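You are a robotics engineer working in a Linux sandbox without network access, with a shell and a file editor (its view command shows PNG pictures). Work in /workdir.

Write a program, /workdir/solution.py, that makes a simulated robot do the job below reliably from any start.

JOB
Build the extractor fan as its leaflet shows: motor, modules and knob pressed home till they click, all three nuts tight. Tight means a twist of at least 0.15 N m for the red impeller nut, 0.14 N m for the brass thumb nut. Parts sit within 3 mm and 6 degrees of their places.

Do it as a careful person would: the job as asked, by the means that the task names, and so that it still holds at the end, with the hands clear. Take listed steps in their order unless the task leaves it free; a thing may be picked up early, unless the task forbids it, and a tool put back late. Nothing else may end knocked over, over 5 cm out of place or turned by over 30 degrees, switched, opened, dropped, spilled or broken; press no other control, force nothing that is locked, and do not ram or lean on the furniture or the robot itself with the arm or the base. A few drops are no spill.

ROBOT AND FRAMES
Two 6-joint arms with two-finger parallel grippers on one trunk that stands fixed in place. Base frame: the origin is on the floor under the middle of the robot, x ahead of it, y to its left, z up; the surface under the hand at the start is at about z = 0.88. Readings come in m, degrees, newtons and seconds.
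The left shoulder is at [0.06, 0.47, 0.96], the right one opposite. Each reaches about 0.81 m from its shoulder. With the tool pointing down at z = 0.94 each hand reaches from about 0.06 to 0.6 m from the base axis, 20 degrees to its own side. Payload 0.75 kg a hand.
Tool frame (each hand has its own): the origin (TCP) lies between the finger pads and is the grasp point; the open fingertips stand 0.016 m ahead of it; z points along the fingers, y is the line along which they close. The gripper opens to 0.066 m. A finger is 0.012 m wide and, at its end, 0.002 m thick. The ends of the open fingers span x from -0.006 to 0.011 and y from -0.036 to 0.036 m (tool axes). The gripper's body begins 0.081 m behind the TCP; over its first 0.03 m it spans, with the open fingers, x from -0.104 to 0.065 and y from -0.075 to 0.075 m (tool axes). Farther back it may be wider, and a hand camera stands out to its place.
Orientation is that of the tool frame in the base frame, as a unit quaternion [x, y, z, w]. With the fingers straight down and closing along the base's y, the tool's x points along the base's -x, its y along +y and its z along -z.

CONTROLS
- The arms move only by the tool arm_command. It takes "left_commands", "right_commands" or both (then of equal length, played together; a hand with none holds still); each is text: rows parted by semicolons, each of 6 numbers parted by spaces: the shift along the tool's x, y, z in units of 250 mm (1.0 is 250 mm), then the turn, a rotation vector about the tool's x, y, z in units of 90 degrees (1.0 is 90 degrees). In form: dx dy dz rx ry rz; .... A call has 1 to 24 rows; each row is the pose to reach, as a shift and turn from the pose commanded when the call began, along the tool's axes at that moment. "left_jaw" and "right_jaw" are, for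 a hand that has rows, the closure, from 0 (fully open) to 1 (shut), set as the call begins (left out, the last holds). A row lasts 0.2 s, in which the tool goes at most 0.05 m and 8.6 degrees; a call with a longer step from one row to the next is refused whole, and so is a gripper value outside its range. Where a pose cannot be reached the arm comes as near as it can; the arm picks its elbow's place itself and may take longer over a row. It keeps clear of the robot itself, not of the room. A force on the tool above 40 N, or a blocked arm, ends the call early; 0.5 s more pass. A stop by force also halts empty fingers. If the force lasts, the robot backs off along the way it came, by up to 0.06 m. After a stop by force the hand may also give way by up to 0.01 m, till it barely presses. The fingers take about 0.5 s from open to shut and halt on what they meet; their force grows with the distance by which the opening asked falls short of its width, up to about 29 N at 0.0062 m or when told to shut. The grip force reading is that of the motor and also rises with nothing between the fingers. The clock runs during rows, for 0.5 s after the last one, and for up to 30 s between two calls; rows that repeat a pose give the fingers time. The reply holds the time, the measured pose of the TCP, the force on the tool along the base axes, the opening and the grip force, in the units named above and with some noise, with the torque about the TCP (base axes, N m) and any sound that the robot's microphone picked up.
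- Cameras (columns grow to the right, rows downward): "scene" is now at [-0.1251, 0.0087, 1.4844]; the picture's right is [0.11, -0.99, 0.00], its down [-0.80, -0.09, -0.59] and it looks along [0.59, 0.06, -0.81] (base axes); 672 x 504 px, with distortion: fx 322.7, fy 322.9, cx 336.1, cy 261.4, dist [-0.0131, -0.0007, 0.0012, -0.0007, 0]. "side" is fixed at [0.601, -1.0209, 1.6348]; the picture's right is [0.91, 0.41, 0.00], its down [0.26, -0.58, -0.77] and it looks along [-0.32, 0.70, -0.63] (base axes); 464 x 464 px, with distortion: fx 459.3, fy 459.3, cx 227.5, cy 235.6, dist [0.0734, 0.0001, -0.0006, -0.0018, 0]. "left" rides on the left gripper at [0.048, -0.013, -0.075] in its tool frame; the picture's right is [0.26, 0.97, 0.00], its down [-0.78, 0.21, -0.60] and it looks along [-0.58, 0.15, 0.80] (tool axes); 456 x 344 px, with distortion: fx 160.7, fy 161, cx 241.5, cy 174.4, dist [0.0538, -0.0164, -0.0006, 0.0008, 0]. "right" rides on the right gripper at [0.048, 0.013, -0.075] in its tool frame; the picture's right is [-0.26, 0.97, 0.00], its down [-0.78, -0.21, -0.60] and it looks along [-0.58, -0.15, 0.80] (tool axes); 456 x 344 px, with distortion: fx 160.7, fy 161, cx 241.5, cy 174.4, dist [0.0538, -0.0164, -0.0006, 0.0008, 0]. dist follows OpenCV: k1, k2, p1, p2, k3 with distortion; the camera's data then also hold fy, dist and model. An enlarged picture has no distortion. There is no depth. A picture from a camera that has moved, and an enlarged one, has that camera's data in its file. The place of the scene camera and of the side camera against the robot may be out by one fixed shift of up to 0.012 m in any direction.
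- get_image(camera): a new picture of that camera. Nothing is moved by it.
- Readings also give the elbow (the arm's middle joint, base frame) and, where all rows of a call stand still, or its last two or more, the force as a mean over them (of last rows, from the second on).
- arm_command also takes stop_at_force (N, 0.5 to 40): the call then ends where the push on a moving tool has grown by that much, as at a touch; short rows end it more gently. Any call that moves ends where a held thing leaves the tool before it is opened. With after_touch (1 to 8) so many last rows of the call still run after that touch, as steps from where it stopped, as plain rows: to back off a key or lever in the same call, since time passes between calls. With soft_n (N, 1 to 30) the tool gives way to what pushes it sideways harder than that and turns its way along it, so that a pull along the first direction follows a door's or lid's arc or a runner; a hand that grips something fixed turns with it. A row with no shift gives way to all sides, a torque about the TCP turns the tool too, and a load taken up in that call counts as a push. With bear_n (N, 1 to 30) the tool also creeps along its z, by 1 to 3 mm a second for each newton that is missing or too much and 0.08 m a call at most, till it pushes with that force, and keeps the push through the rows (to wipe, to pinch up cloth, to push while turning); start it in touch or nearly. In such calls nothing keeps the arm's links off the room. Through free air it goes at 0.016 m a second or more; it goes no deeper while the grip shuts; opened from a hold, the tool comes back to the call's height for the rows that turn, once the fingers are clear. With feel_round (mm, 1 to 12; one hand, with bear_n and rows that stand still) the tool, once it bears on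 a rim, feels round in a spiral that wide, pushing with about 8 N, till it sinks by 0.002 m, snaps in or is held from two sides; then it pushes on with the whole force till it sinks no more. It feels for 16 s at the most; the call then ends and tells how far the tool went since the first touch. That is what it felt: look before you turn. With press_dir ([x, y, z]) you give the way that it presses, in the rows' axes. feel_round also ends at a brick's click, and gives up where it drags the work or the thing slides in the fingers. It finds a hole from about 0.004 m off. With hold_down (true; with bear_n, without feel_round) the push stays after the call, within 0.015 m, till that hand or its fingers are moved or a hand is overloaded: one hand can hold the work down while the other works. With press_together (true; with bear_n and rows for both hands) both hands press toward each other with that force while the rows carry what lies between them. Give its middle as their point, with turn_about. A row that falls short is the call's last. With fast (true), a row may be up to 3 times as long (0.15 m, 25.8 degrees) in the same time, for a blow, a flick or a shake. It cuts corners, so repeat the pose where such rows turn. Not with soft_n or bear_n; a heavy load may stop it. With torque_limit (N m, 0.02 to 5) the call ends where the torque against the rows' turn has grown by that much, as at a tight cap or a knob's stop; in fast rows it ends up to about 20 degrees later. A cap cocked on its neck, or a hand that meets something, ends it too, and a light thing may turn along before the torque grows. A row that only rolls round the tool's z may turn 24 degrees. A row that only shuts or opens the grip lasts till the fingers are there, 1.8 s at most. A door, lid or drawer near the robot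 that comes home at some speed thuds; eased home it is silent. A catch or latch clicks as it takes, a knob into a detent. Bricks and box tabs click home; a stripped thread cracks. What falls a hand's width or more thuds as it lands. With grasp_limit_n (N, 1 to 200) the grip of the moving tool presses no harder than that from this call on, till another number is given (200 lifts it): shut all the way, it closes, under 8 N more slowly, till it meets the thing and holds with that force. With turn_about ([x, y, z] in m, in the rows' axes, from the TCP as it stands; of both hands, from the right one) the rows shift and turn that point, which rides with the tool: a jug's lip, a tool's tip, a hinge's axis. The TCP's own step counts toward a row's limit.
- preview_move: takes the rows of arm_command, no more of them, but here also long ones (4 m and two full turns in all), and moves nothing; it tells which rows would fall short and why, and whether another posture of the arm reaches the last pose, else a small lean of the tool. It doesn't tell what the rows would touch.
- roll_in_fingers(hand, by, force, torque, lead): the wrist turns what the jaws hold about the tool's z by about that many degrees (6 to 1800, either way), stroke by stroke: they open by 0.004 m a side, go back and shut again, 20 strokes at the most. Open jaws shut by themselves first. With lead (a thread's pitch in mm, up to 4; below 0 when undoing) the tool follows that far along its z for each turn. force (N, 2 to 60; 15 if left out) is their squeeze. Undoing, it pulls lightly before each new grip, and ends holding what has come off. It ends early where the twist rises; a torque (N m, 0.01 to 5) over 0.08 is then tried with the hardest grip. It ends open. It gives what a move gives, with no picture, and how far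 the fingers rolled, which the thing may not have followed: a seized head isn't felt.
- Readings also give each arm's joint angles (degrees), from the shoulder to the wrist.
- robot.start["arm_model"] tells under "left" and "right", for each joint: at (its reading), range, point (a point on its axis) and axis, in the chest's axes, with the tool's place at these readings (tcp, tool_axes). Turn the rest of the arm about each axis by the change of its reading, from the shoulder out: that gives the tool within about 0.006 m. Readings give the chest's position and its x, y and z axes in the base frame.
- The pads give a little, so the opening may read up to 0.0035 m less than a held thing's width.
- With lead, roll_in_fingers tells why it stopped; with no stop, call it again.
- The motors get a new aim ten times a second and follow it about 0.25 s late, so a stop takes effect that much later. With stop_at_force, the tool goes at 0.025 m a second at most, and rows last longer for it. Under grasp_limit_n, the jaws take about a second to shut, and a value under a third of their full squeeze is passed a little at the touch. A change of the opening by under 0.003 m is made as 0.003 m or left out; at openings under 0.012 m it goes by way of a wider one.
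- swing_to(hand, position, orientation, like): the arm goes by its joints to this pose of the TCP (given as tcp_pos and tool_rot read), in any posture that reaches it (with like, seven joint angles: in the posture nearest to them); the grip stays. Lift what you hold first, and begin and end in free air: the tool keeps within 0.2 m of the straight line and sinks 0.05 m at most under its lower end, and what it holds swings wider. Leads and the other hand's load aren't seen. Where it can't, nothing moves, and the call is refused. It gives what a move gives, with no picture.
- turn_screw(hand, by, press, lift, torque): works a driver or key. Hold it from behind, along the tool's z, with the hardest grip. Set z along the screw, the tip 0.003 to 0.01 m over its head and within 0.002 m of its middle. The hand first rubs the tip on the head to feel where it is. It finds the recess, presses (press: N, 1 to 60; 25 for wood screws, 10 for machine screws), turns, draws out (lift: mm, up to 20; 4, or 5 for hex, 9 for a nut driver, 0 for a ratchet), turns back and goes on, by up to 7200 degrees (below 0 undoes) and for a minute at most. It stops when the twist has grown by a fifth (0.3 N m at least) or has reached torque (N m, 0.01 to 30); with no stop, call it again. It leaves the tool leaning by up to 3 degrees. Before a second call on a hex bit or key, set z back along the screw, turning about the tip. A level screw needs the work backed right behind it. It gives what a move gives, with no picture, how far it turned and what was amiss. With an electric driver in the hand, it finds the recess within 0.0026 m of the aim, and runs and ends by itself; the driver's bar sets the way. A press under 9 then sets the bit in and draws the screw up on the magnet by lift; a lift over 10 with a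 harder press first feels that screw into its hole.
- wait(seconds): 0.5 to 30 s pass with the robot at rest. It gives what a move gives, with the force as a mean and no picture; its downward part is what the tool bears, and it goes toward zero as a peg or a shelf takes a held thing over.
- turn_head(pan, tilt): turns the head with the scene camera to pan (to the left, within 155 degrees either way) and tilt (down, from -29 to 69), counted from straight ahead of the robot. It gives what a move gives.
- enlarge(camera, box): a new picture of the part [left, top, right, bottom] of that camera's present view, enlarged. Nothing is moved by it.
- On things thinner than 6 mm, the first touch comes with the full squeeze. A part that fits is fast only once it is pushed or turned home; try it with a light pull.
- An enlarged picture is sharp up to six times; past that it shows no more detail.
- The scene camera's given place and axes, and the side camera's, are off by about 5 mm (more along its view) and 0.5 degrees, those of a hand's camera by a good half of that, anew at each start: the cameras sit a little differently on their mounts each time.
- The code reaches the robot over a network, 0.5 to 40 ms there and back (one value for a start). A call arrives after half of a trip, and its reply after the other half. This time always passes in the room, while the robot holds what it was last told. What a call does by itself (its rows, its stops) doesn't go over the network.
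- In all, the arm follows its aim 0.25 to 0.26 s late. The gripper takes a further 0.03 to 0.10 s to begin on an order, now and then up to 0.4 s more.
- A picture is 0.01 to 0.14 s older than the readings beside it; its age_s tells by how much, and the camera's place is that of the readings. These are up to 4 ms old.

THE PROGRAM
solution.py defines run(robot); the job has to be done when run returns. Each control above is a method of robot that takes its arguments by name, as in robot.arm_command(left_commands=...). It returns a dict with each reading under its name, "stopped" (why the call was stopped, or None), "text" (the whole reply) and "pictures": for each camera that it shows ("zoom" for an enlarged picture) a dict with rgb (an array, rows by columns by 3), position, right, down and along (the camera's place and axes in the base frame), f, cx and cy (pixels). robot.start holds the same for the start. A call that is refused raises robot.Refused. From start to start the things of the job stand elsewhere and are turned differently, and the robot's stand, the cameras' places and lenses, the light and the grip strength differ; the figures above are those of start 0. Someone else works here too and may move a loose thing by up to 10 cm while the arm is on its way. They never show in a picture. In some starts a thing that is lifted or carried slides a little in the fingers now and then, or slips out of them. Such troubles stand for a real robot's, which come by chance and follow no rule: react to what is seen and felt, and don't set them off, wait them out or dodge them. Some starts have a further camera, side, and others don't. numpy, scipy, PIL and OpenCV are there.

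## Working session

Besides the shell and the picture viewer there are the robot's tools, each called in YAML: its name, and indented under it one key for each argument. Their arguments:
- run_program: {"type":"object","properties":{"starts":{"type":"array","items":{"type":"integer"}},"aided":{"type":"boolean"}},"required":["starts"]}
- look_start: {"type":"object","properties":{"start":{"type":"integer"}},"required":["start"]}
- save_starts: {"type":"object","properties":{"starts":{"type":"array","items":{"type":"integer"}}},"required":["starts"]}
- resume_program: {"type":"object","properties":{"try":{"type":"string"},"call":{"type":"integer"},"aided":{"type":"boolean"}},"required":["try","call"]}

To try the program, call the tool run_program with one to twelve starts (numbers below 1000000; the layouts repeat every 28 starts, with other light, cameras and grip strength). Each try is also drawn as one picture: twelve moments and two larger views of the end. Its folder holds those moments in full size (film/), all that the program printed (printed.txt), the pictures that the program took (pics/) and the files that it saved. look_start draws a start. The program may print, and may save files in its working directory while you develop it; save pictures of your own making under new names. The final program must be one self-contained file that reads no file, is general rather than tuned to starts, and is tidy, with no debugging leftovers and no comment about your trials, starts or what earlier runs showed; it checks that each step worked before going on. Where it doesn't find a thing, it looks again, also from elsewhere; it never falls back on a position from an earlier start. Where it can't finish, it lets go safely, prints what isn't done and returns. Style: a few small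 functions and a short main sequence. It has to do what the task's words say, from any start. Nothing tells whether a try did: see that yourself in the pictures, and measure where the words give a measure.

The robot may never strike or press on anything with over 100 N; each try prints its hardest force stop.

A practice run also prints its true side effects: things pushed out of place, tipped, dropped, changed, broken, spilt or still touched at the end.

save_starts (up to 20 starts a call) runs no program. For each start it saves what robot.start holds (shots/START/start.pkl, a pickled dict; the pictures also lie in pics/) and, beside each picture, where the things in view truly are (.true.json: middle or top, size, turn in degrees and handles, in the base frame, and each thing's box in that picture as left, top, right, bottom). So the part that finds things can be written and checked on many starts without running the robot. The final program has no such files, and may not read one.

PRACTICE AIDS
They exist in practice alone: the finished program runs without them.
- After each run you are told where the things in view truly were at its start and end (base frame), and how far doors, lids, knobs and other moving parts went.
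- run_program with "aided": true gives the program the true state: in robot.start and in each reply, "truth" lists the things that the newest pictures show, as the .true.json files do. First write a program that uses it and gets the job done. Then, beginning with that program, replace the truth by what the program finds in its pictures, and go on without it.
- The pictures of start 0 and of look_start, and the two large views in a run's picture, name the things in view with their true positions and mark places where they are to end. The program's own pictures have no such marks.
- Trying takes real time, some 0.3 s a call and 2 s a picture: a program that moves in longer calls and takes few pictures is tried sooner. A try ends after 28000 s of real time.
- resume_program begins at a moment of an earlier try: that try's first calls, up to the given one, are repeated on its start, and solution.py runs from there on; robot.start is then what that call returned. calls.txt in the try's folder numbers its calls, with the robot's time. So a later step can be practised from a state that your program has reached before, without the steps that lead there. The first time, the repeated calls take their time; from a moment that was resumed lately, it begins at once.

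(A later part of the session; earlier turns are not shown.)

```bash
cd /workdir && cat src/g_rig.py src/h_room.py src/i_plan.py
```

```text
# ---------------------------------------------------------------- the robot and what it knows of itself

class Trouble(Exception):
    """A step went wrong."""


class Rig:
    """The robot, with one running estimate of its joints' offsets, its head's error and the housing's place."""

    def __init__(self, robot):
        self.robot, self.reply = robot, robot.start
        self.lenses = {name: View(picture) for name, picture in robot.start["pictures"].items()}
        self.arms = [Arm(self, "left"), Arm(self, "right")]
        self.housing, self.parts = open_housing(), fan_parts()
        self.board = None
        self.clicks = 0
        joints = [0.8, 1.0, 1.0, 1.8, 1.5, 2.0]
        self.doubt = np.diag([*joints, *joints, 0.5, 0.5, 0.5, 8 * MM, 8 * MM, 8 * MM, 0, 0, 0])

    def call(self, name, **options):
        try:
            self.reply = getattr(self.robot, name)(**options)
        except self.robot.Refused as refusal:
            raise Trouble(f"{name} was refused: {refusal}") from None
        sounds = " ".join(line for line in self.reply["text"].splitlines() if line.startswith("heard"))
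        self.clicks += sounds.count("snap") - sounds.count("pop")
        return self.reply

    def picture(self, camera, lens, points=None):
        if points is None:
            return self.robot.get_image(camera=camera)["pictures"][camera]
        uv = lens.project(points)
        half = lens.size / 2 * np.clip((np.ptp(uv, axis=0) / lens.size).max() * 1.1, 0.16, 0.99)
        middle = np.clip((uv.min(0) + uv.max(0)) / 2, half, lens.size - half)
        box = [int(v) for v in (*(middle - half), *(middle + half))]
        return self.robot.enlarge(camera=camera, box=box)["pictures"]["zoom"]

    def view(self, points=None):
        """A picture of the scene camera; with points, an enlarged one that takes them in."""
        lens = self.lenses["scene"]
        return View(self.picture("scene", lens, points), lens.camera)

    def others(self, *left_out):
        """The shapes and poses of the things that may hide another."""
        for arm in self.arms:
            if arm.held:
                arm.held.T = arm.T @ arm.load
        return [(p.shape, p.T) for p in (self.housing, *self.parts) if p.T is not None and p not in left_out]

    @property
    def mounted(self):
        return [part for part in self.parts if part.mounted]

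    def move_housing(self, T):
        self.housing.T = T
        for part in self.mounted:
            part.T = T @ part.home

    def doubt_housing(self, turn, move):
        """The housing may have shifted by so many degrees and millimetres."""
        spread = self.doubt @ self.doubt.T + np.diag(np.r_[np.zeros(18), turn, move * MM, move * MM] ** 2)
        self.doubt = np.linalg.cholesky(spread)

    def effects(self, eye, arm=None, q=None):
        """How each unknown shifts the housing as a camera at eye sees it."""
        effects = np.zeros((6, 21))
        if arm:
            first = 6 * self.arms.index(arm)
            effects[:, first:first + 6] = -arm.chain.jacobian(q, eye)
        else:
            effects[:, 12:18] = -np.eye(6)
        effects[:, 18] = [*Z, *np.radians(np.cross(Z, eye - self.housing.T[:3, 3]))]
        effects[3:5, 19:] = np.eye(2)
        return effects

    def sight_housing(self, views, arm=None, least=0.45):
        """Fits the housing in a camera's views and learns from it. Gives its pose as that camera sees it."""
        eye, before = views[0].eye.copy(), views[0].camera
        effects = self.effects(eye, arm, views[0].q + arm.offsets if arm else None)
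        spread = np.hstack([effects @ self.doubt, leeway(0.15, 0.6) if arm else leeway(0.03, 1.0)])
        fit = register(views, self.housing.shape, self.housing.T, spread, eye, self.others(self.housing))
        if fit.score < least or fit.count < 60:
            return None
        change = self.doubt @ fit.z[:21]
        self.doubt = self.doubt @ np.linalg.cholesky(inv(fit.information)[:21, :21])
        for each, offsets in zip(self.arms, change[:12].reshape(2, 6)):
            each.offsets = each.offsets + offsets
        head = self.lenses["scene"]
        head.camera = nudged(head.camera, head.eye, change[12:18])
        self.move_housing(nudged(self.housing.T, self.housing.T[:3, 3], np.r_[0, 0, change[18:], 0]))
        for view in views:
            view.camera = arm.placed(view).camera if arm else head.camera
        self.fit = fit
        return views[0].camera @ inv(before) @ fit.T


# ---------------------------------------------------------------- free space

COUNTER, BOARD = 0.880, 0.889
BOARD_SHAPE = Shape(6).box(110, 380, -9, 0)
# What stands round the board: x from, x to, y from, y to (from the board's middle) and height.
FLAT_CLUTTER = ((0.130, 0.182, -0.140, 0.060, 0.897), (0.130, 0.188, -0.234, -0.186, 0.892),
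                (0.122, 0.175, -0.425, -0.286, 0.922))
TALL_CLUTTER = ((0.131, 0.193, 0.143, 0.167, 0.976), (0.139, 0.185, 0.132, 0.178, 0.976),
                (0.150, 0.174, 0.124, 0.186, 0.976), (0.197, 0.6, -0.19, 0.066, 0.95), (0.18, 0.6, -0.46, -0.255, 0.95),
                (0.215, 0.6, -0.46, -0.255, 1.01), (0.235, 0.6, 0.13, 0.40, 1.11), (0.34, 0.6, -0.9, 0.9, 1.40),
                (-0.1, 0.2, -0.9, -0.405, 0.90), (-0.1, -0.05, -0.9, -0.405, 1.0), (-0.05, 0.06, -0.9, -0.405, 1.15),
                (0.06, 0.6, -0.9, -0.48, 1.15))
TIGHT, CLOSE, ROOMY, WIDE, HIGH = range(5)


class Terrain:
    """The height of everything on the counter but for some parts, with several margins."""

    CELL = 2 * MM
    CORNER, SIZE = np.array([-0.1, -0.9]), np.array([500, 900])
    MARGINS = ((-1, 0), (1, 1), (3, 2.5), (6, 10), (10, 22))  # cells sideways, millimetres upward

    def __init__(self, rig, *left_out):
        heights = self.with_boxes(np.full(self.SIZE, COUNTER, np.float32), rig, (-0.11, 0.11, -0.38, 0.38, BOARD), *TALL_CLUTTER)
        for part in (rig.housing, *rig.parts):
            if part.T is not None and part not in (*left_out, *(arm.held for arm in rig.arms)):
                points = apply(part.T, part.skin)
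                np.maximum.at(heights, tuple(self.cells(points).T), points[:, 2].astype(np.float32))
        self.maps = [np.maximum(cv2.erode(heights, np.ones((3, 3))), heights - 6 * MM)]
        heights = self.with_boxes(heights, rig, *FLAT_CLUTTER)
        for n, up in self.MARGINS[1:]:
            self.maps.append(cv2.dilate(heights, cv2.getStructuringElement(cv2.MORPH_ELLIPSE, (2 * n + 1,) * 2)) + up * MM)

    def with_boxes(self, heights, rig, *boxes):
        for x0, x1, y0, y1, top in boxes:
            outline = self.cells(apply(rig.board, np.array([[x0, y0, 0], [x1, y0, 0], [x1, y1, 0], [x0, y1, 0]])))
            heights = np.maximum(heights, cv2.fillConvexPoly(np.zeros_like(heights), outline[:, ::-1].copy(), top))
        return heights

    def cells(self, points):
        return np.clip(np.rint((points[..., :2] - self.CORNER) / self.CELL), 0, self.SIZE - 1).astype(np.int32)

    def lack(self, poses, points, margin):
        """For each pose, how much higher it would have to be to keep the points clear."""
        lacks = []
        for chunk in np.array_split(poses.astype(np.float32), len(poses) // 500 + 1):
            placed = points.astype(np.float32) @ chunk[:, :3, :3].transpose(0, 2, 1) + chunk[:, None, :3, 3]
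            cells = self.cells(placed)
            lacks.append((self.maps[margin][cells[..., 0], cells[..., 1]] - placed[..., 2]).max(1, initial=-1))
        return np.concatenate(lacks)

    def admits(self, poses, gap, margin):
        """Which poses of the tool are free; the hand's body gets a wider margin than the fingers."""
        tips, body = gripper_points(round(gap, 3))
        free = np.ones(len(poses), bool)
        wider = margin + (margin != TIGHT)
        for points, level in ((body[::23], wider), (tips[::11], margin), (body, wider), (tips, margin)):
            if free.any():
                free[free] = self.lack(poses[free], points, level) < 0
        return free


def travel(arm, goal, **options):
    """Goes to a pose, high enough to pass over what lies between."""
    chain, start, end = arm.chain, arm.q, arm.chain.joints(goal)
    poses = np.array([chain.tool(q) for q in np.linspace(start, end, int(abs(end - start).max() / 2.5) + 3)])
    poses[:, :3, 3] = np.linspace(poses[0, :3, 3], goal[:3, 3], len(poses))
    points = np.vstack(gripper_points(round(max(arm.gap, options.get("gap", 0)), 2)))
    if arm.held:
        points = np.vstack([points, apply(arm.load, arm.held.coarse)])
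    lack = Terrain(arm.rig).lack(poses, points, HIGH)
    height = max((poses[:, 2, 3] + lack)[lack > 0], default=0)

    def raised(T, share=1.0):
        return chain.joints(chain.reaching(shift(Z * max(height - T[2, 3], 0) * share) @ T))

    shares = np.linspace(0, 1, 5)
    path = [raised(poses[0], s) for s in shares] + [raised(T) for T in poses] + [raised(goal, s) for s in shares[::-1]]
    arm.trim = arm.trim / 2
    if not arm.follow(path, learn=0.3, **options):
        raise Trouble(f"the {arm.side} arm was stopped on its way")


def park(arm):
    """Folds the arm back, out of the other one's way and out of the head's view."""
    folded = np.array([-40 if arm.side == "left" else 40, -42, 103, 0, 112, 0])
    if abs(arm.q - folded).max() > 8:
        travel(arm, arm.chain.tool(folded))


def tool_turn(yaw, lean=0, towards=0):
    """The fingers point down, turned by yaw, and then lean out in the direction towards."""
    return rot(-lean * toward(towards + 90)) @ rot(Z * yaw) @ DOWN


def vantages(arm, target, distances):
    """Free poses from which the hand's camera sees a point, just ahead of the fingers."""
    out = heading(target - arm.chain.shoulder)
    turns = [tool_turn(out + yaw, lean, out + aside) for yaw in range(-150, 151, 30)
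             for lean, aside in ((0, 0), (15, 0), (20, -60), (20, 60), (30, 0), (35, -30), (35, 30), (45, 0))]
    poses = np.array([pose(turn, target - turn[:, 2] * d) for turn in turns for d in distances])
    poses = poses[arm.chain.margin(poses) > 4]
    return poses[Terrain(arm.rig).admits(poses, WIDEST, WIDE)]


def calibrate(arm):
    """Learns the camera's place from the fingers, and the joints' offsets from a few views of the housing."""
    rig = arm.rig
    poses = vantages(arm, apply(rig.housing.T, 0.02 * Z), (0.11, 0.15, 0.2))
    for k in range(4):
        joints = arm.chain.joints(poses)
        spreads = [rig.effects(T[:3, 3], arm, q) @ rig.doubt / np.repeat([[0.15], [0.6 * MM]], 3, 0) for T, q in zip(poses, joints)]
        worth = [np.linalg.slogdet(s @ s.T + np.eye(6))[1] for s in spreads] - abs(joints - arm.q).max(1) / 80
        travel(arm, poses[np.argmax(worth)], gap=WIDEST)
        if k == 0:
            find_mount(arm)
        rig.sight_housing([arm.view(apply(rig.housing.T, rig.housing.shape.corners))], arm)


def find_mount(arm):
    fingers = finger_shape(arm.gap)
    view = arm.view(apply(arm.T, fingers.edges[fingers.edges[:, 2] > -0.025, :3]))
    view.screens = []
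    fit = register([view], fingers, view.tool, leeway(0.3, 2.5), view.eye, keep=5)
    if fit.score < 0.35:
        raise Trouble(f"the {arm.side} camera does not show the fingers")
    arm.mount = inv(fit.T) @ view.camera
    arm.fit = fit


# ---------------------------------------------------------------- choosing grips, stopovers and the housing's place

STANDOFF = 0.035
BACK = shift(-STANDOFF * Z)


def posture_costs(arm, tools, rise=0.015):
    """What speaks against these poses of the tool, as far as the arm goes."""
    cost = np.full(tools.shape[:-2], np.inf)
    level = (tools[..., 2, 2] < -0.5) & (abs(tools[..., 2, 1]) < 0.45)
    level &= norm(tools[..., :3, 3] - arm.chain.shoulder, axis=-1) < 0.76
    tools = tools[level]
    q = arm.chain.joints(tools)
    margin = np.minimum(q - Chain.LOW, Chain.HIGH - q).min(1)
    for T in (shift(rise * Z) @ tools, tools @ BACK):
        margin[margin > 0] = np.minimum(margin[margin > 0], arm.chain.margin(T[margin > 0]))
    cost[level] = (np.where(margin > 0, 1 + 3 * np.exp(-abs(margin) / 8), np.inf) + 3 * (1 + tools[:, 2, 2])
                   + 8 * tools[:, 2, 1] ** 2 + 0.2 * (q[:, 5] / 180) ** 2)
    return cost


def room_costs(terrain, tools, grip):
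    """What speaks against these poses of the tool, as far as the things round it go."""
    cost = np.full(len(tools), np.inf)
    k = np.flatnonzero(terrain.admits(tools, grip.ajar, TIGHT))
    k = k[terrain.admits(tools[k] @ BACK, grip.ajar, TIGHT)]
    cost[k] = 5
    for gap, margin, price in ((grip.ajar, CLOSE, 1.7), (grip.opening, CLOSE, 1), (grip.opening, ROOMY, 0)):
        k = k[terrain.admits(tools[k], gap, margin)]
        cost[k] = price
    return cost


def grip_costs(arm, part, grip, placements, terrain, rise=0.015):
    """For each placement of the part, what speaks against the best pose of the tool with this grip, and that pose."""
    tools = placements[:, None] @ part.spins @ grip.T
    cost = posture_costs(arm, tools, rise) + (grip.lean / 90) ** 2
    if len(placements) > 1:
        cost[cost.argsort(1).argsort(1) >= 3] = np.inf
    reached = np.isfinite(cost)
    if reached.any():
        cost[reached] += room_costs(terrain, tools[reached], grip)
    best = cost.argmin(1)
    return cost[range(len(best)), best], tools[range(len(best)), best]


def home_costs(rig, part, holds, housings):
    """For each hold and each pose of the housing, what speaks against putting the part home."""
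    terrain = Terrain(rig, part)
    costs = np.full((len(holds), len(housings)), np.inf)
    for k, (arm, grip) in enumerate(holds):
        if abs(grip.lean) <= (0 if part.fixing == "thread" else 34):
            tools = part.home @ part.spins @ grip.T
            room = room_costs(terrain, rig.housing.T @ tools, grip) + (grip.lean / 20) ** 2
            tools, room = tools[np.isfinite(room)], room[np.isfinite(room)]
            posture = posture_costs(arm, housings[:, None] @ tools, part.depth + 8 * MM)
            costs[k] = (2 * posture - 1 + room).min(1, initial=np.inf)
    return costs


def stopovers(rig, part, terrain):
    """Free places on the board, with the part upright or on its side."""
    headings = range(0, 360, 30)
    turns = [rot(Z * a) for a in headings[:1 if part.round else None]]
    if part.T[2, 2] < 0.5:
        side = toward(90 * round(heading(part.unspun(part.T)[2]) / 90))
        turns += [rot(Z * a) @ rot(swing(side, Z)) for a in headings]
    spots = apply(rig.board, np.array([[x, y, 0] for x in np.arange(-4, 5) * 0.021 for y in np.arange(-17, 18) * 0.021]))
    places = np.array([shift(spot) @ T for T in (part.resting(turn, 0 * Z) for turn in turns) for spot in spots])
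    places = places[terrain.lack(places, part.coarse, WIDE) < (Terrain.MARGINS[WIDE][1] + 1) * MM]
    upright = places[:, 2, 2] > 0.5
    random = np.random.default_rng(0)
    return np.vstack([random.permutation(places[upright])[:300], random.permutation(places[~upright])[:60]])


def holds_now(rig, part, terrain):
    """Each arm with each grip, what speaks against taking the part so, and the pose of the tool."""
    holds = [(arm, grip) for arm in rig.arms for grip in part.grips]
    here = [grip_costs(arm, part, grip, part.unspun(part.T)[None], terrain) for arm, grip in holds]
    return holds, np.array([cost[0] for cost, _ in here]), [tools[0] for _, tools in here]


def plan(rig, part):
    """The first move of the cheapest way to bring a part home: arm, grip, the tool's pose, and a stopover or None."""
    terrain = Terrain(rig, part)
    holds, first, tools = holds_now(rig, part, terrain)
    last = home_costs(rig, part, holds, rig.housing.T[None])[:, 0]
    if not np.isfinite(first.min() + last.min()):
        raise Trouble(f"the {part.name} or its place is out of reach")
    onward = last
    if (first + last).min() > first.min() + last.min() + 4:
        places = stopovers(rig, part, terrain)
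        table = np.full((len(holds), len(places)), np.inf)
        for k, (arm, grip) in enumerate(holds):
            if first[k] < first.min() + 2.5 or last[k] < last.min() + 3 or part.T[2, 2] < 0.5 and 30 < abs(grip.lean) < 60:
                table[k] = grip_costs(arm, part, grip, places, terrain)[0]
        for _ in range(3):
            via = table + (table + onward[:, None]).min(0) + 2 * norm(places[:, :2, 3] - part.T[:2, 3], axis=1) + 2
            onward = np.minimum(last, via.min(1, initial=np.inf))
    k = (first + onward).argmin()
    if not np.isfinite(first[k] + onward[k]):
        raise Trouble(f"there is no way to bring the {part.name} home")
    return *holds[k], tools[k], places[via[k].argmin()] if onward[k] < last[k] else None


def plan_aside(rig, part):
    """A move that takes away the loose neighbour which keeps the fingers from a part, or None."""
    def best_grip(*left_out):
        return holds_now(rig, part, Terrain(rig, part, *left_out))[1].min()

    now = best_grip()
    for other in rig.parts:
        if now < 7 or other is part or other.mounted or other.T is None:
            continue
        if norm(other.centre - part.centre) < other.radius + 0.12 and best_grip(other) < now - 4:
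            terrain = Terrain(rig, other)
            holds, first, tools = holds_now(rig, other, terrain)
            places = stopovers(rig, other, terrain)
            apart = norm(places[:, :2, 3] - part.centre[:2], axis=1)
            cheap = np.argsort(first)[:30]
            total = np.array([first[k] + grip_costs(holds[k][0], other, holds[k][1], places, terrain)[0] for k in cheap])
            total += np.where(apart > other.radius + 0.08, 5 * apart, np.inf)
            if np.isfinite(total.min(initial=np.inf)):
                k, place = np.unravel_index(total.argmin(), total.shape)
                return other, *holds[cheap[k]], tools[cheap[k]], places[place]
    return None


def slide_goals(rig):
    """Poses on the board to which the housing could slide, and what speaks against each."""
    steps = np.array([(x * 0.015, y * 0.02, a) for x in range(-5, 4) for y in range(-9, 10) for a in range(-60, 61, 20)])

    def after(steps):
        turns = Rotation.from_rotvec(np.outer(steps[:, 2], Z), degrees=True).as_matrix()
        poses = np.tile(rig.housing.T, (len(steps), 1, 1))
        poses[:, :3, :3] = turns @ poses[:, :3, :3]
        poses[:, :2, 3] += steps[:, :2]
        return poses

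    corners = np.array([[x, y, 0, 1] for x in (-0.08, 0.08) for y in (-0.055, 0.055)])
    corners = corners @ (inv(rig.board) @ after(steps)).transpose(0, 2, 1)
    steps = steps[(abs(corners[..., :2]) < [0.11, 0.29]).all((1, 2))]
    cost = 2.5 + 10 * norm(steps[:, :2], axis=1) + abs(steps[:, 2]) / 40
    ways = [inv(after(steps * share)).astype(np.float32) for share in np.linspace(0, 1, 7)]
    for part in rig.parts:
        if part.T is not None and not part.mounted:
            points = np.unique(np.round(apply(part.T, part.coarse)[:, :2] / 0.006), axis=0).astype(np.float32) * 0.006
            room = np.array([(abs(points @ B[:, :2, :2].transpose(0, 2, 1) + B[:, None, :2, 3]) - [0.09, 0.065]).max(2).min(1)
                             for B in ways])
            cost += 12 * (room.min(0) < np.minimum(room[0] - MM, 0.005)) / (0.1 if part.radius > 0.035 else 1)
            cost += 60 * np.maximum(np.minimum(room[0], 0.045) - room[-1].clip(min=0), 0)
    return after(steps), cost


def taking_costs(rig, part, *left_out):
    """Roughly, what speaks against getting a part into each hold, if need be by way of a stopover."""
    holds, first, _ = holds_now(rig, part, Terrain(rig, part, *left_out))
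    for arm in rig.arms:
        own = np.array([hold[0] is arm for hold in holds])
        first[own] = np.minimum(first[own], first[own].min() + 4)
    return holds, np.minimum(first, first.min() + 7)[:, None]


def plan_slide(rig, part):
    """Arm, grip and goal for sliding the housing, if that makes the part or its place easier to reach."""
    holds, first = taking_costs(rig, part)
    staying = (first + home_costs(rig, part, holds, rig.housing.T[None])).min()
    if staying < 9:
        return None
    goals, cost = slide_goals(rig)
    apart = norm(goals[:, :2, 3] - part.centre[:2], axis=1) - norm(rig.housing.T[:2, 3] - part.centre[:2])
    first = np.where(apart > 0.05, taking_costs(rig, part, rig.housing, *rig.mounted)[1], first)
    cost += (first + home_costs(rig, part, holds, goals)).min(0)
    goals, cost = goals[cost < staying - 1], cost[cost < staying - 1]
    grips = np.array([grip.T for grip in rig.housing.grips])
    room = room_costs(Terrain(rig), rig.housing.T @ grips, rig.housing.grips[0])
    total = np.array([cost[:, None] + room + (posture_costs(arm, rig.housing.T @ grips)
                                              + posture_costs(arm, goals[:, None] @ grips)) / 2 for arm in rig.arms])
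    if not total.min(initial=np.inf) < staying:
        return None
    side, goal, grip = np.unravel_index(total.argmin(), total.shape)
    return rig.arms[side], rig.housing.grips[grip], goals[goal]
```

```bash
cd /workdir && cat src/j_find.py src/k_hands.py src/l_nuts.py src/m_job.py
```

```text
# ---------------------------------------------------------------- finding the parts

def mark_vote(view, part, T, others):
    """Positive if the view shows the part's marks where they would be in that pose, negative if it shows none."""
    vote = 0
    for spot, surround, normal in part.marks:
        points = apply(T, np.vstack([spot, surround]))
        facing = unit(view.eye - points.mean(0)) @ T[:3, :3] @ normal
        if facing > 0.3 and view.shows(points, others).mean() > 0.85:
            colours = np.log(sample(view.rgb, view.project(points)) + 10)
            contrast = np.percentile(norm(colours[:len(spot)] - np.median(colours[len(spot):], 0), axis=1), 75)
            vote += facing * np.clip(np.log(contrast / 0.3 + 1e-3), -1, 1)
    return vote


def check_ends(view, part, others):
    """Weighs which end of the part is its top; tells whether that changed."""
    part.votes += mark_vote(view, part, part.T, others) - mark_vote(view, part, part.T @ part.flip, others)
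    flipped = part.votes < 0
    if flipped:
        part.T, part.votes = part.T @ part.flip, -part.votes
    return flipped


# ---------------------------------------------------------------- picking and placing

def look_at(arm, part):
    """Refines the pose of a part in front of the hand's camera."""
    view = arm.view(part.centre + (part.corners - part.centre) * (1 + 0.008 / part.radius))
    fit = register([view], part.shape, part.T, leeway(3, np.array([3, 3, 1.5])), others=arm.rig.others(part))
    arm.fit = fit
    if fit.score < 0.42:
        raise Trouble(f"the {part.name} is not where it was")
    part.T = fit.T
    if check_ends(view, part, arm.rig.others(part)):
        raise Trouble(f"the {part.name} lies the other way round")


def look_in_hand(arm):
    """Refines the pose of the held part in the fingers."""
    part = arm.held
    others = arm.rig.others(part)
    view = arm.view(part.centre + (part.corners - part.centre) * (1 + 0.004 / part.radius))
    pads = apply(view.tool, Grip.DEPTH * MM * Z)
    snug, loose = (register([view], part.shape, view.tool @ arm.load, leeway(*np.array(spread), view.tool), pads, others)
                   for spread in (([0.3, 0.6, 0.3], [1, 0.7, 0.7]), ([3, 7, 3], [2.5, 1, 3])))
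    fit = loose if loose.score > snug.score + 0.04 else snug
    arm.fit = fit
    if fit.score < 0.35:
        raise Trouble(f"the {part.name} is not in the fingers as it was")
    arm.grip = arm.grip.at(inv(fit.T) @ view.tool)


def look_at_housing(arm):
    """The pose of the housing as the hand's camera sees it."""
    housing = arm.rig.sight_housing([arm.view(arm.rig.housing.corners)], arm)
    if housing is None:
        raise Trouble("the housing is not where it was")
    return housing


def take_hold(arm, part, grip, tool):
    """Goes to a part, looks at it from near by and grips it."""
    rig, planned = arm.rig, tool @ inv(grip.T)
    for other in rig.arms:
        if other is not arm:
            park(other)
    terrain = Terrain(rig) if part is rig.housing else Terrain(rig, part)
    roomy = terrain.admits(np.array([tool, tool @ BACK]), grip.opening, CLOSE).all()
    travel(arm, tool @ BACK, gap=grip.opening if roomy else grip.ajar)
    for back in (14 * MM, 0):
        if part is not rig.housing:
            look_at(arm, part)
        tool = part.aligned(look_at_housing(arm) if part is rig.housing else part.T, planned) @ grip.T
        arm.settle(tool @ shift(-back * Z), -6 * MM * tool[:3, 2], 6 if back else 1.6)
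    arm.stay(5, 0, grasp_limit_n=200)
    if abs(arm.gap - grip.width) > 4.5 * MM or arm.gap < grip.width / 4:
        raise Trouble(f"the fingers missed the {part.name}")


def pick(arm, part, grip, tool):
    take_hold(arm, part, grip, tool)
    before = part.T if part.name == "impeller" else part.aligned(part.T, tool @ inv(grip.T))
    arm.held, arm.grip = part, grip.at(inv(before) @ arm.T)
    arm.line(shift(15 * MM * Z) @ arm.T)
    arm.line(arm.chain.reaching(shift(20 * MM * Z) @ arm.T), 0.6)
    look_in_hand(arm)


def tool_for(arm, T, rise=0.015):
    """The best pose of the tool that puts the held part at T."""
    part, now = arm.held, arm.T @ arm.load
    if norm((now - T)[:2, 3]) > 8 * MM or angle(now[:3, 2], T[:3, 2]) > 20:
        cost, tools = grip_costs(arm, part, arm.grip, T[None], Terrain(arm.rig), rise)
        if not np.isfinite(cost[0]):
            raise Trouble(f"there is no room to put the {part.name} down")
        now = tools[0] @ arm.load
    return part.aligned(T, now) @ arm.grip.T


def release(arm, grip):
    """Opens the fingers and draws them back."""
    arm.line(arm.T)
    if arm.held:
        arm.held.T, arm.held = arm.T @ arm.load, None
    arm.stay(3, grip.ajar)
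    arm.line(arm.T @ BACK)


def set_down(arm, T):
    part, tool = arm.held, tool_for(arm, T)
    travel(arm, shift(15 * MM * Z) @ tool)
    look_in_hand(arm)
    tool = part.aligned(T, tool @ arm.load) @ arm.grip.T
    arm.line(shift(4 * MM * Z) @ tool)
    arm.line(shift(-2 * MM * Z) @ tool, 0.1)
    release(arm, arm.grip)
    look_at(arm, part)


def slide(arm, grip, goal):
    """Slides the housing over the board."""
    rig = arm.rig
    start = rig.housing.T
    take_hold(arm, rig.housing, grip, start @ grip.T)
    start = rig.housing.T
    hold = inv(start) @ arm.T
    arm.follow([arm.chain.joints(between(start, goal, share) @ hold) for share in np.linspace(0, 1, 30)], 0.25)
    reached = arm.T @ inv(hold)
    rig.move_housing(pose(rot(Z * heading(reached[:3, 0])), [*reached[:2, 3], BOARD]))
    rig.doubt_housing(4, 5)
    release(arm, grip)
    look_at_housing(arm)


# ---------------------------------------------------------------- fitting parts

def place_seen(arm):
    """The place of the held part in the housing, as the arm reckons."""
    rig, part = arm.rig, arm.held
    look_in_hand(arm)
    if part.name != "cover":
        return look_at_housing(arm) @ part.home
    held = arm.T @ arm.load
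    view = rig.view(np.vstack([rig.housing.corners, apply(held, part.shape.corners)]))
    view.screens = [(finger_shape(arm.gap), arm.T)]
    housing = rig.sight_housing([view], least=0.35)
    fit = register([view], part.shape, held, leeway(np.array([0.3, 0.3, 1]), np.array([2, 2, 0.5])))
    arm.fit = fit
    if housing is None or fit.score < 0.35:
        raise Trouble("the head's camera does not show the cover over the housing")
    return held @ inv(fit.T) @ housing @ part.home


def hover(arm):
    """Brings the held part to just above its place. Gives the tool's pose with the part home."""
    rig, part = arm.rig, arm.held
    tool = tool_for(arm, rig.housing.T @ part.home, part.depth + 8 * MM)
    if norm((arm.T @ arm.load - tool @ arm.load)[:2, 3]) > 10 * MM:
        travel(arm, arm.chain.reaching(shift((part.depth + 22 * MM) * Z) @ tool))
    for above, within in ((12 * MM, 3), (5 * MM, 1.3)):
        tool = part.aligned(place_seen(arm), tool @ arm.load) @ arm.grip.T
        if arm.chain.margin(tool) < -5:
            raise Trouble(f"the {part.name} does not reach its place in this grip")
        arm.settle(shift((part.depth + above) * Z) @ tool, 6 * MM * Z, within, arm.load[:3, 3], 0.3)
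    return tool


def height_above(arm, tool):
    """How far the held part is above where it would be with the tool in that pose."""
    return (arm.T @ arm.load - tool @ arm.load)[2, 3]


def dip_in(arm, tool, attempt):
    """Tilts the held part so that an edge catches at the mouth of its place, and glides it up to that catch."""
    part = arm.held
    tilt, inset = (-8, 2 * MM) if part.name in ("impeller", "knob") else (8, 3.5 * MM)
    mouth = shift(part.depth * Z) @ tool @ arm.load
    ways = [mouth[:3, :3] @ toward(corner) for corner in (50, 230, 130, 310)]
    tools = np.array([shift(-inset * way) @ turn_about(mouth[:3, 3], tilt * np.cross(Z, way)) @ mouth @ arm.grip.T
                      for way in ways])
    cost = posture_costs(arm, tools, 5 * MM) + room_costs(Terrain(arm.rig), tools, arm.grip)
    if not np.isfinite(cost).any():
        return tool
    k = np.argsort(cost)[attempt % np.isfinite(cost).sum()]
    arm.line(shift(5 * MM * Z) @ tools[k], 0.15)
    arm.line(shift(-2 * MM * Z) @ tools[k], 0.05)
    arm.glide((arm.T @ arm.load)[:3, 3], (2 * inset + MM) * ways[k])
    arm.line(shift((ways[k] - 4 * Z) * MM) @ arm.T, 0.05)
    return shift([*(arm.T @ arm.load - mouth)[:2, 3], 0]) @ tool


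def enter(arm):
    """Gets the held part into the mouth of its place. Gives the tool's pose with the part home."""
    rig, part, clicks = arm.rig, arm.held, arm.rig.clicks
    for attempt in range(12):
        tool = hover(arm)
        if len(part.spins) == 2 or attempt % 2 and part.radius < 0.06:
            tool = dip_in(arm, tool, attempt // 2)
        for sunk in (3.5 * MM, 7 * MM):
            arm.line(shift((part.depth - sunk) * Z) @ tool, 0.07)
            short = height_above(arm, tool) > part.depth - sunk / 2 + MM
            if short:
                break
        rig.doubt_housing(1.5, 3)
        if not short or rig.clicks > clicks:
            return tool
        arm.line(shift(12 * MM * Z) @ arm.T)
    raise Trouble(f"the {part.name} does not go in")


def press(arm, clicks):
    """Leans down harder and harder till so many clicks have been heard."""
    for force in (12, 20, 26, 30):
        if arm.rig.clicks < clicks:
            arm.bear(force)


def press_on_top(arm, part, clicks):
    """Pushes a part down with the fingertips, which stand above it."""
    turn = arm.T[:3, :3]
    tip = min((np.array([x, 0, FINGERTIP]) * MM for x in TIP_EDGES), key=lambda point: turn[2] @ point)
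    tool = pose(turn, apply(look_at_housing(arm) @ part.home, part.top * Z) - turn @ tip)
    arm.line(shift(16 * MM * Z) @ tool)
    arm.stay(4, part.straddle)
    arm.settle(shift(7 * MM * Z) @ tool, 5 * MM * Z, 1.5, tip)
    arm.line(tool, 0.1)
    press(arm, clicks)
    arm.line(shift(16 * MM * Z) @ tool)


def insert(arm):
    """Lowers the held part into its place, and presses it till it clicks if it is one that does."""
    rig, part = arm.rig, arm.held
    clicks = rig.clicks + (part.fixing == "click")
    tool = enter(arm)
    if part.fixing:
        press(arm, clicks)
    else:
        arm.line(shift(-MM * Z) @ tool, 0.08)
        arm.bear(5)
    arm.off = height_above(arm, tool)
    release(arm, arm.grip)
    for _ in range(2):
        if rig.clicks < clicks:
            press_on_top(arm, part, clicks)
    if rig.clicks < clicks:
        raise Trouble(f"the {part.name} does not click")


# ---------------------------------------------------------------- nuts

STROKE = 150  # the wrist rolls this far either way
LIGHT_GRIP, TURNING_GRIP, FULL_GRIP = 5, 20, 200


def roll(arm, degrees, step=22, about=np.eye(4), **options):
    """Turns the tool about the z of a frame that rides with it; tells whether it got there."""
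    count = int(abs(degrees) / step) + 1
    aims = [arm.aim @ about @ pose(rot(Z * degrees * (k + 1) / count)) @ inv(about) for k in range(count)]
    return all(arm.command(aims[k:k + 24], **options) for k in range(0, count, 24))


def centre_over(arm, point):
    """Puts the tool upright on a point, without rolling it."""
    for _ in range(6):
        goal = pose(rot(swing(arm.T[:3, 2], -Z)) @ arm.T[:3, :3], point)
        if arm.miss(goal, Grip.DEPTH * MM * Z, 0.4) < 0.9:
            break
        arm.line(goal, learn=0.4)


def look_at_nut(arm, nut):
    """Finds how high on its thread the nut is."""
    rig = arm.rig
    rig.doubt_housing(3, 2)
    home = look_at_housing(arm) @ nut.home
    nut.T = shift((nut.T - home)[2, 3] * Z) @ home
    view = arm.view(nut.centre + (nut.corners - nut.centre) * 1.6)
    fit = register([view], nut.shape, nut.T, leeway(0.3, np.array([0.5, 0.5, 2])), others=rig.others(nut))
    arm.fit = fit
    if fit.score < 0.35:
        raise Trouble(f"the {nut.name} is not on its thread")
    nut.T = fit.T
    return (nut.T - home)[2, 3]


def regrip(arm, nut, force):
    """Lets go of the nut, rolls the wrist back and grips again. Gives the nut's height on its thread."""
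    grip = nut.grips[0]
    arm.stay(3, grip.ajar + 3 * MM)
    centre_over(arm, apply(nut.T, grip.point) + Grip.DEPTH * MM * Z)
    roll(arm, -STROKE - arm.q[5])
    height = look_at_nut(arm, nut)
    centre_over(arm, apply(nut.T, grip.point) + Grip.DEPTH * MM * Z)
    arm.stay(6, 0, grasp_limit_n=force)
    return height


def start_thread(arm):
    """Sets the held nut on the tip of its thread and gives it a first, gentle turn about its own axis."""
    nut, tool = arm.held, hover(arm)
    arm.line(shift((nut.depth - 5 * MM) * Z) @ tool, 0.05)
    arm.stay(2, 0, grasp_limit_n=LIGHT_GRIP)
    roll(arm, max(arm.q[5] - STROKE, -120), 8, arm.load, torque_limit=0.1)
    nut.T, arm.held = arm.T @ arm.load, None


def tighten(arm, nut):
    """Twists the nut on in small steps; tells whether it got tight."""
    regrip(arm, nut, FULL_GRIP)
    arm.bear(8)
    twists = [0] * 4
    while arm.q[5] < STROKE and twists[-1] < 0.27 and np.median(twists[-4:]) < 0.21:
        roll(arm, 8, 2.1)
        twists.append(arm.reading("moment")[2])
    arm.twists = twists[4:]
    tight = arm.q[5] < STROKE
    arm.line(arm.T)
    return tight


def screw(arm):
    """Runs the held nut down its thread, stroke by stroke, and tightens it."""
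    nut = arm.held
    start_thread(arm)
    for _ in range(30):
        near = regrip(arm, nut, TURNING_GRIP) < 1.8 * MM
        arm.bear(4)
        free = roll(arm, 2 * STROKE, 8 if near else 22, torque_limit=0.09)
        arm.line(arm.T)
        if near and not free and tighten(arm, nut):
            return release(arm, nut.grips[0])
    raise Trouble(f"the {nut.name} does not get tight")


# ---------------------------------------------------------------- the job

def fetch(rig, part):
    """Gets a part into a hand that can put it home, after whatever moves that takes. Gives that arm."""
    aside = plan_aside(rig, part)
    if aside:
        other, arm, grip, tool, place = aside
        pick(arm, other, grip, tool)
        set_down(arm, place)
    for _ in range(3):
        move = plan_slide(rig, part)
        if move is None:
            break
        slide(*move)
    for _ in range(5):
        arm, grip, tool, stopover = plan(rig, part)
        pick(arm, part, grip, tool)
        if stopover is None:
            return arm
        set_down(arm, stopover)
    raise Trouble(f"there is no way to bring the {part.name} home")


def mount(rig, part):
    arm = fetch(rig, part)
    (screw if part.fixing == "thread" else insert)(arm)
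    part.mounted = True
    T = rig.housing.T
    if part.name == "cover":
        rig.housing = closed_housing()
    rig.move_housing(T)
```

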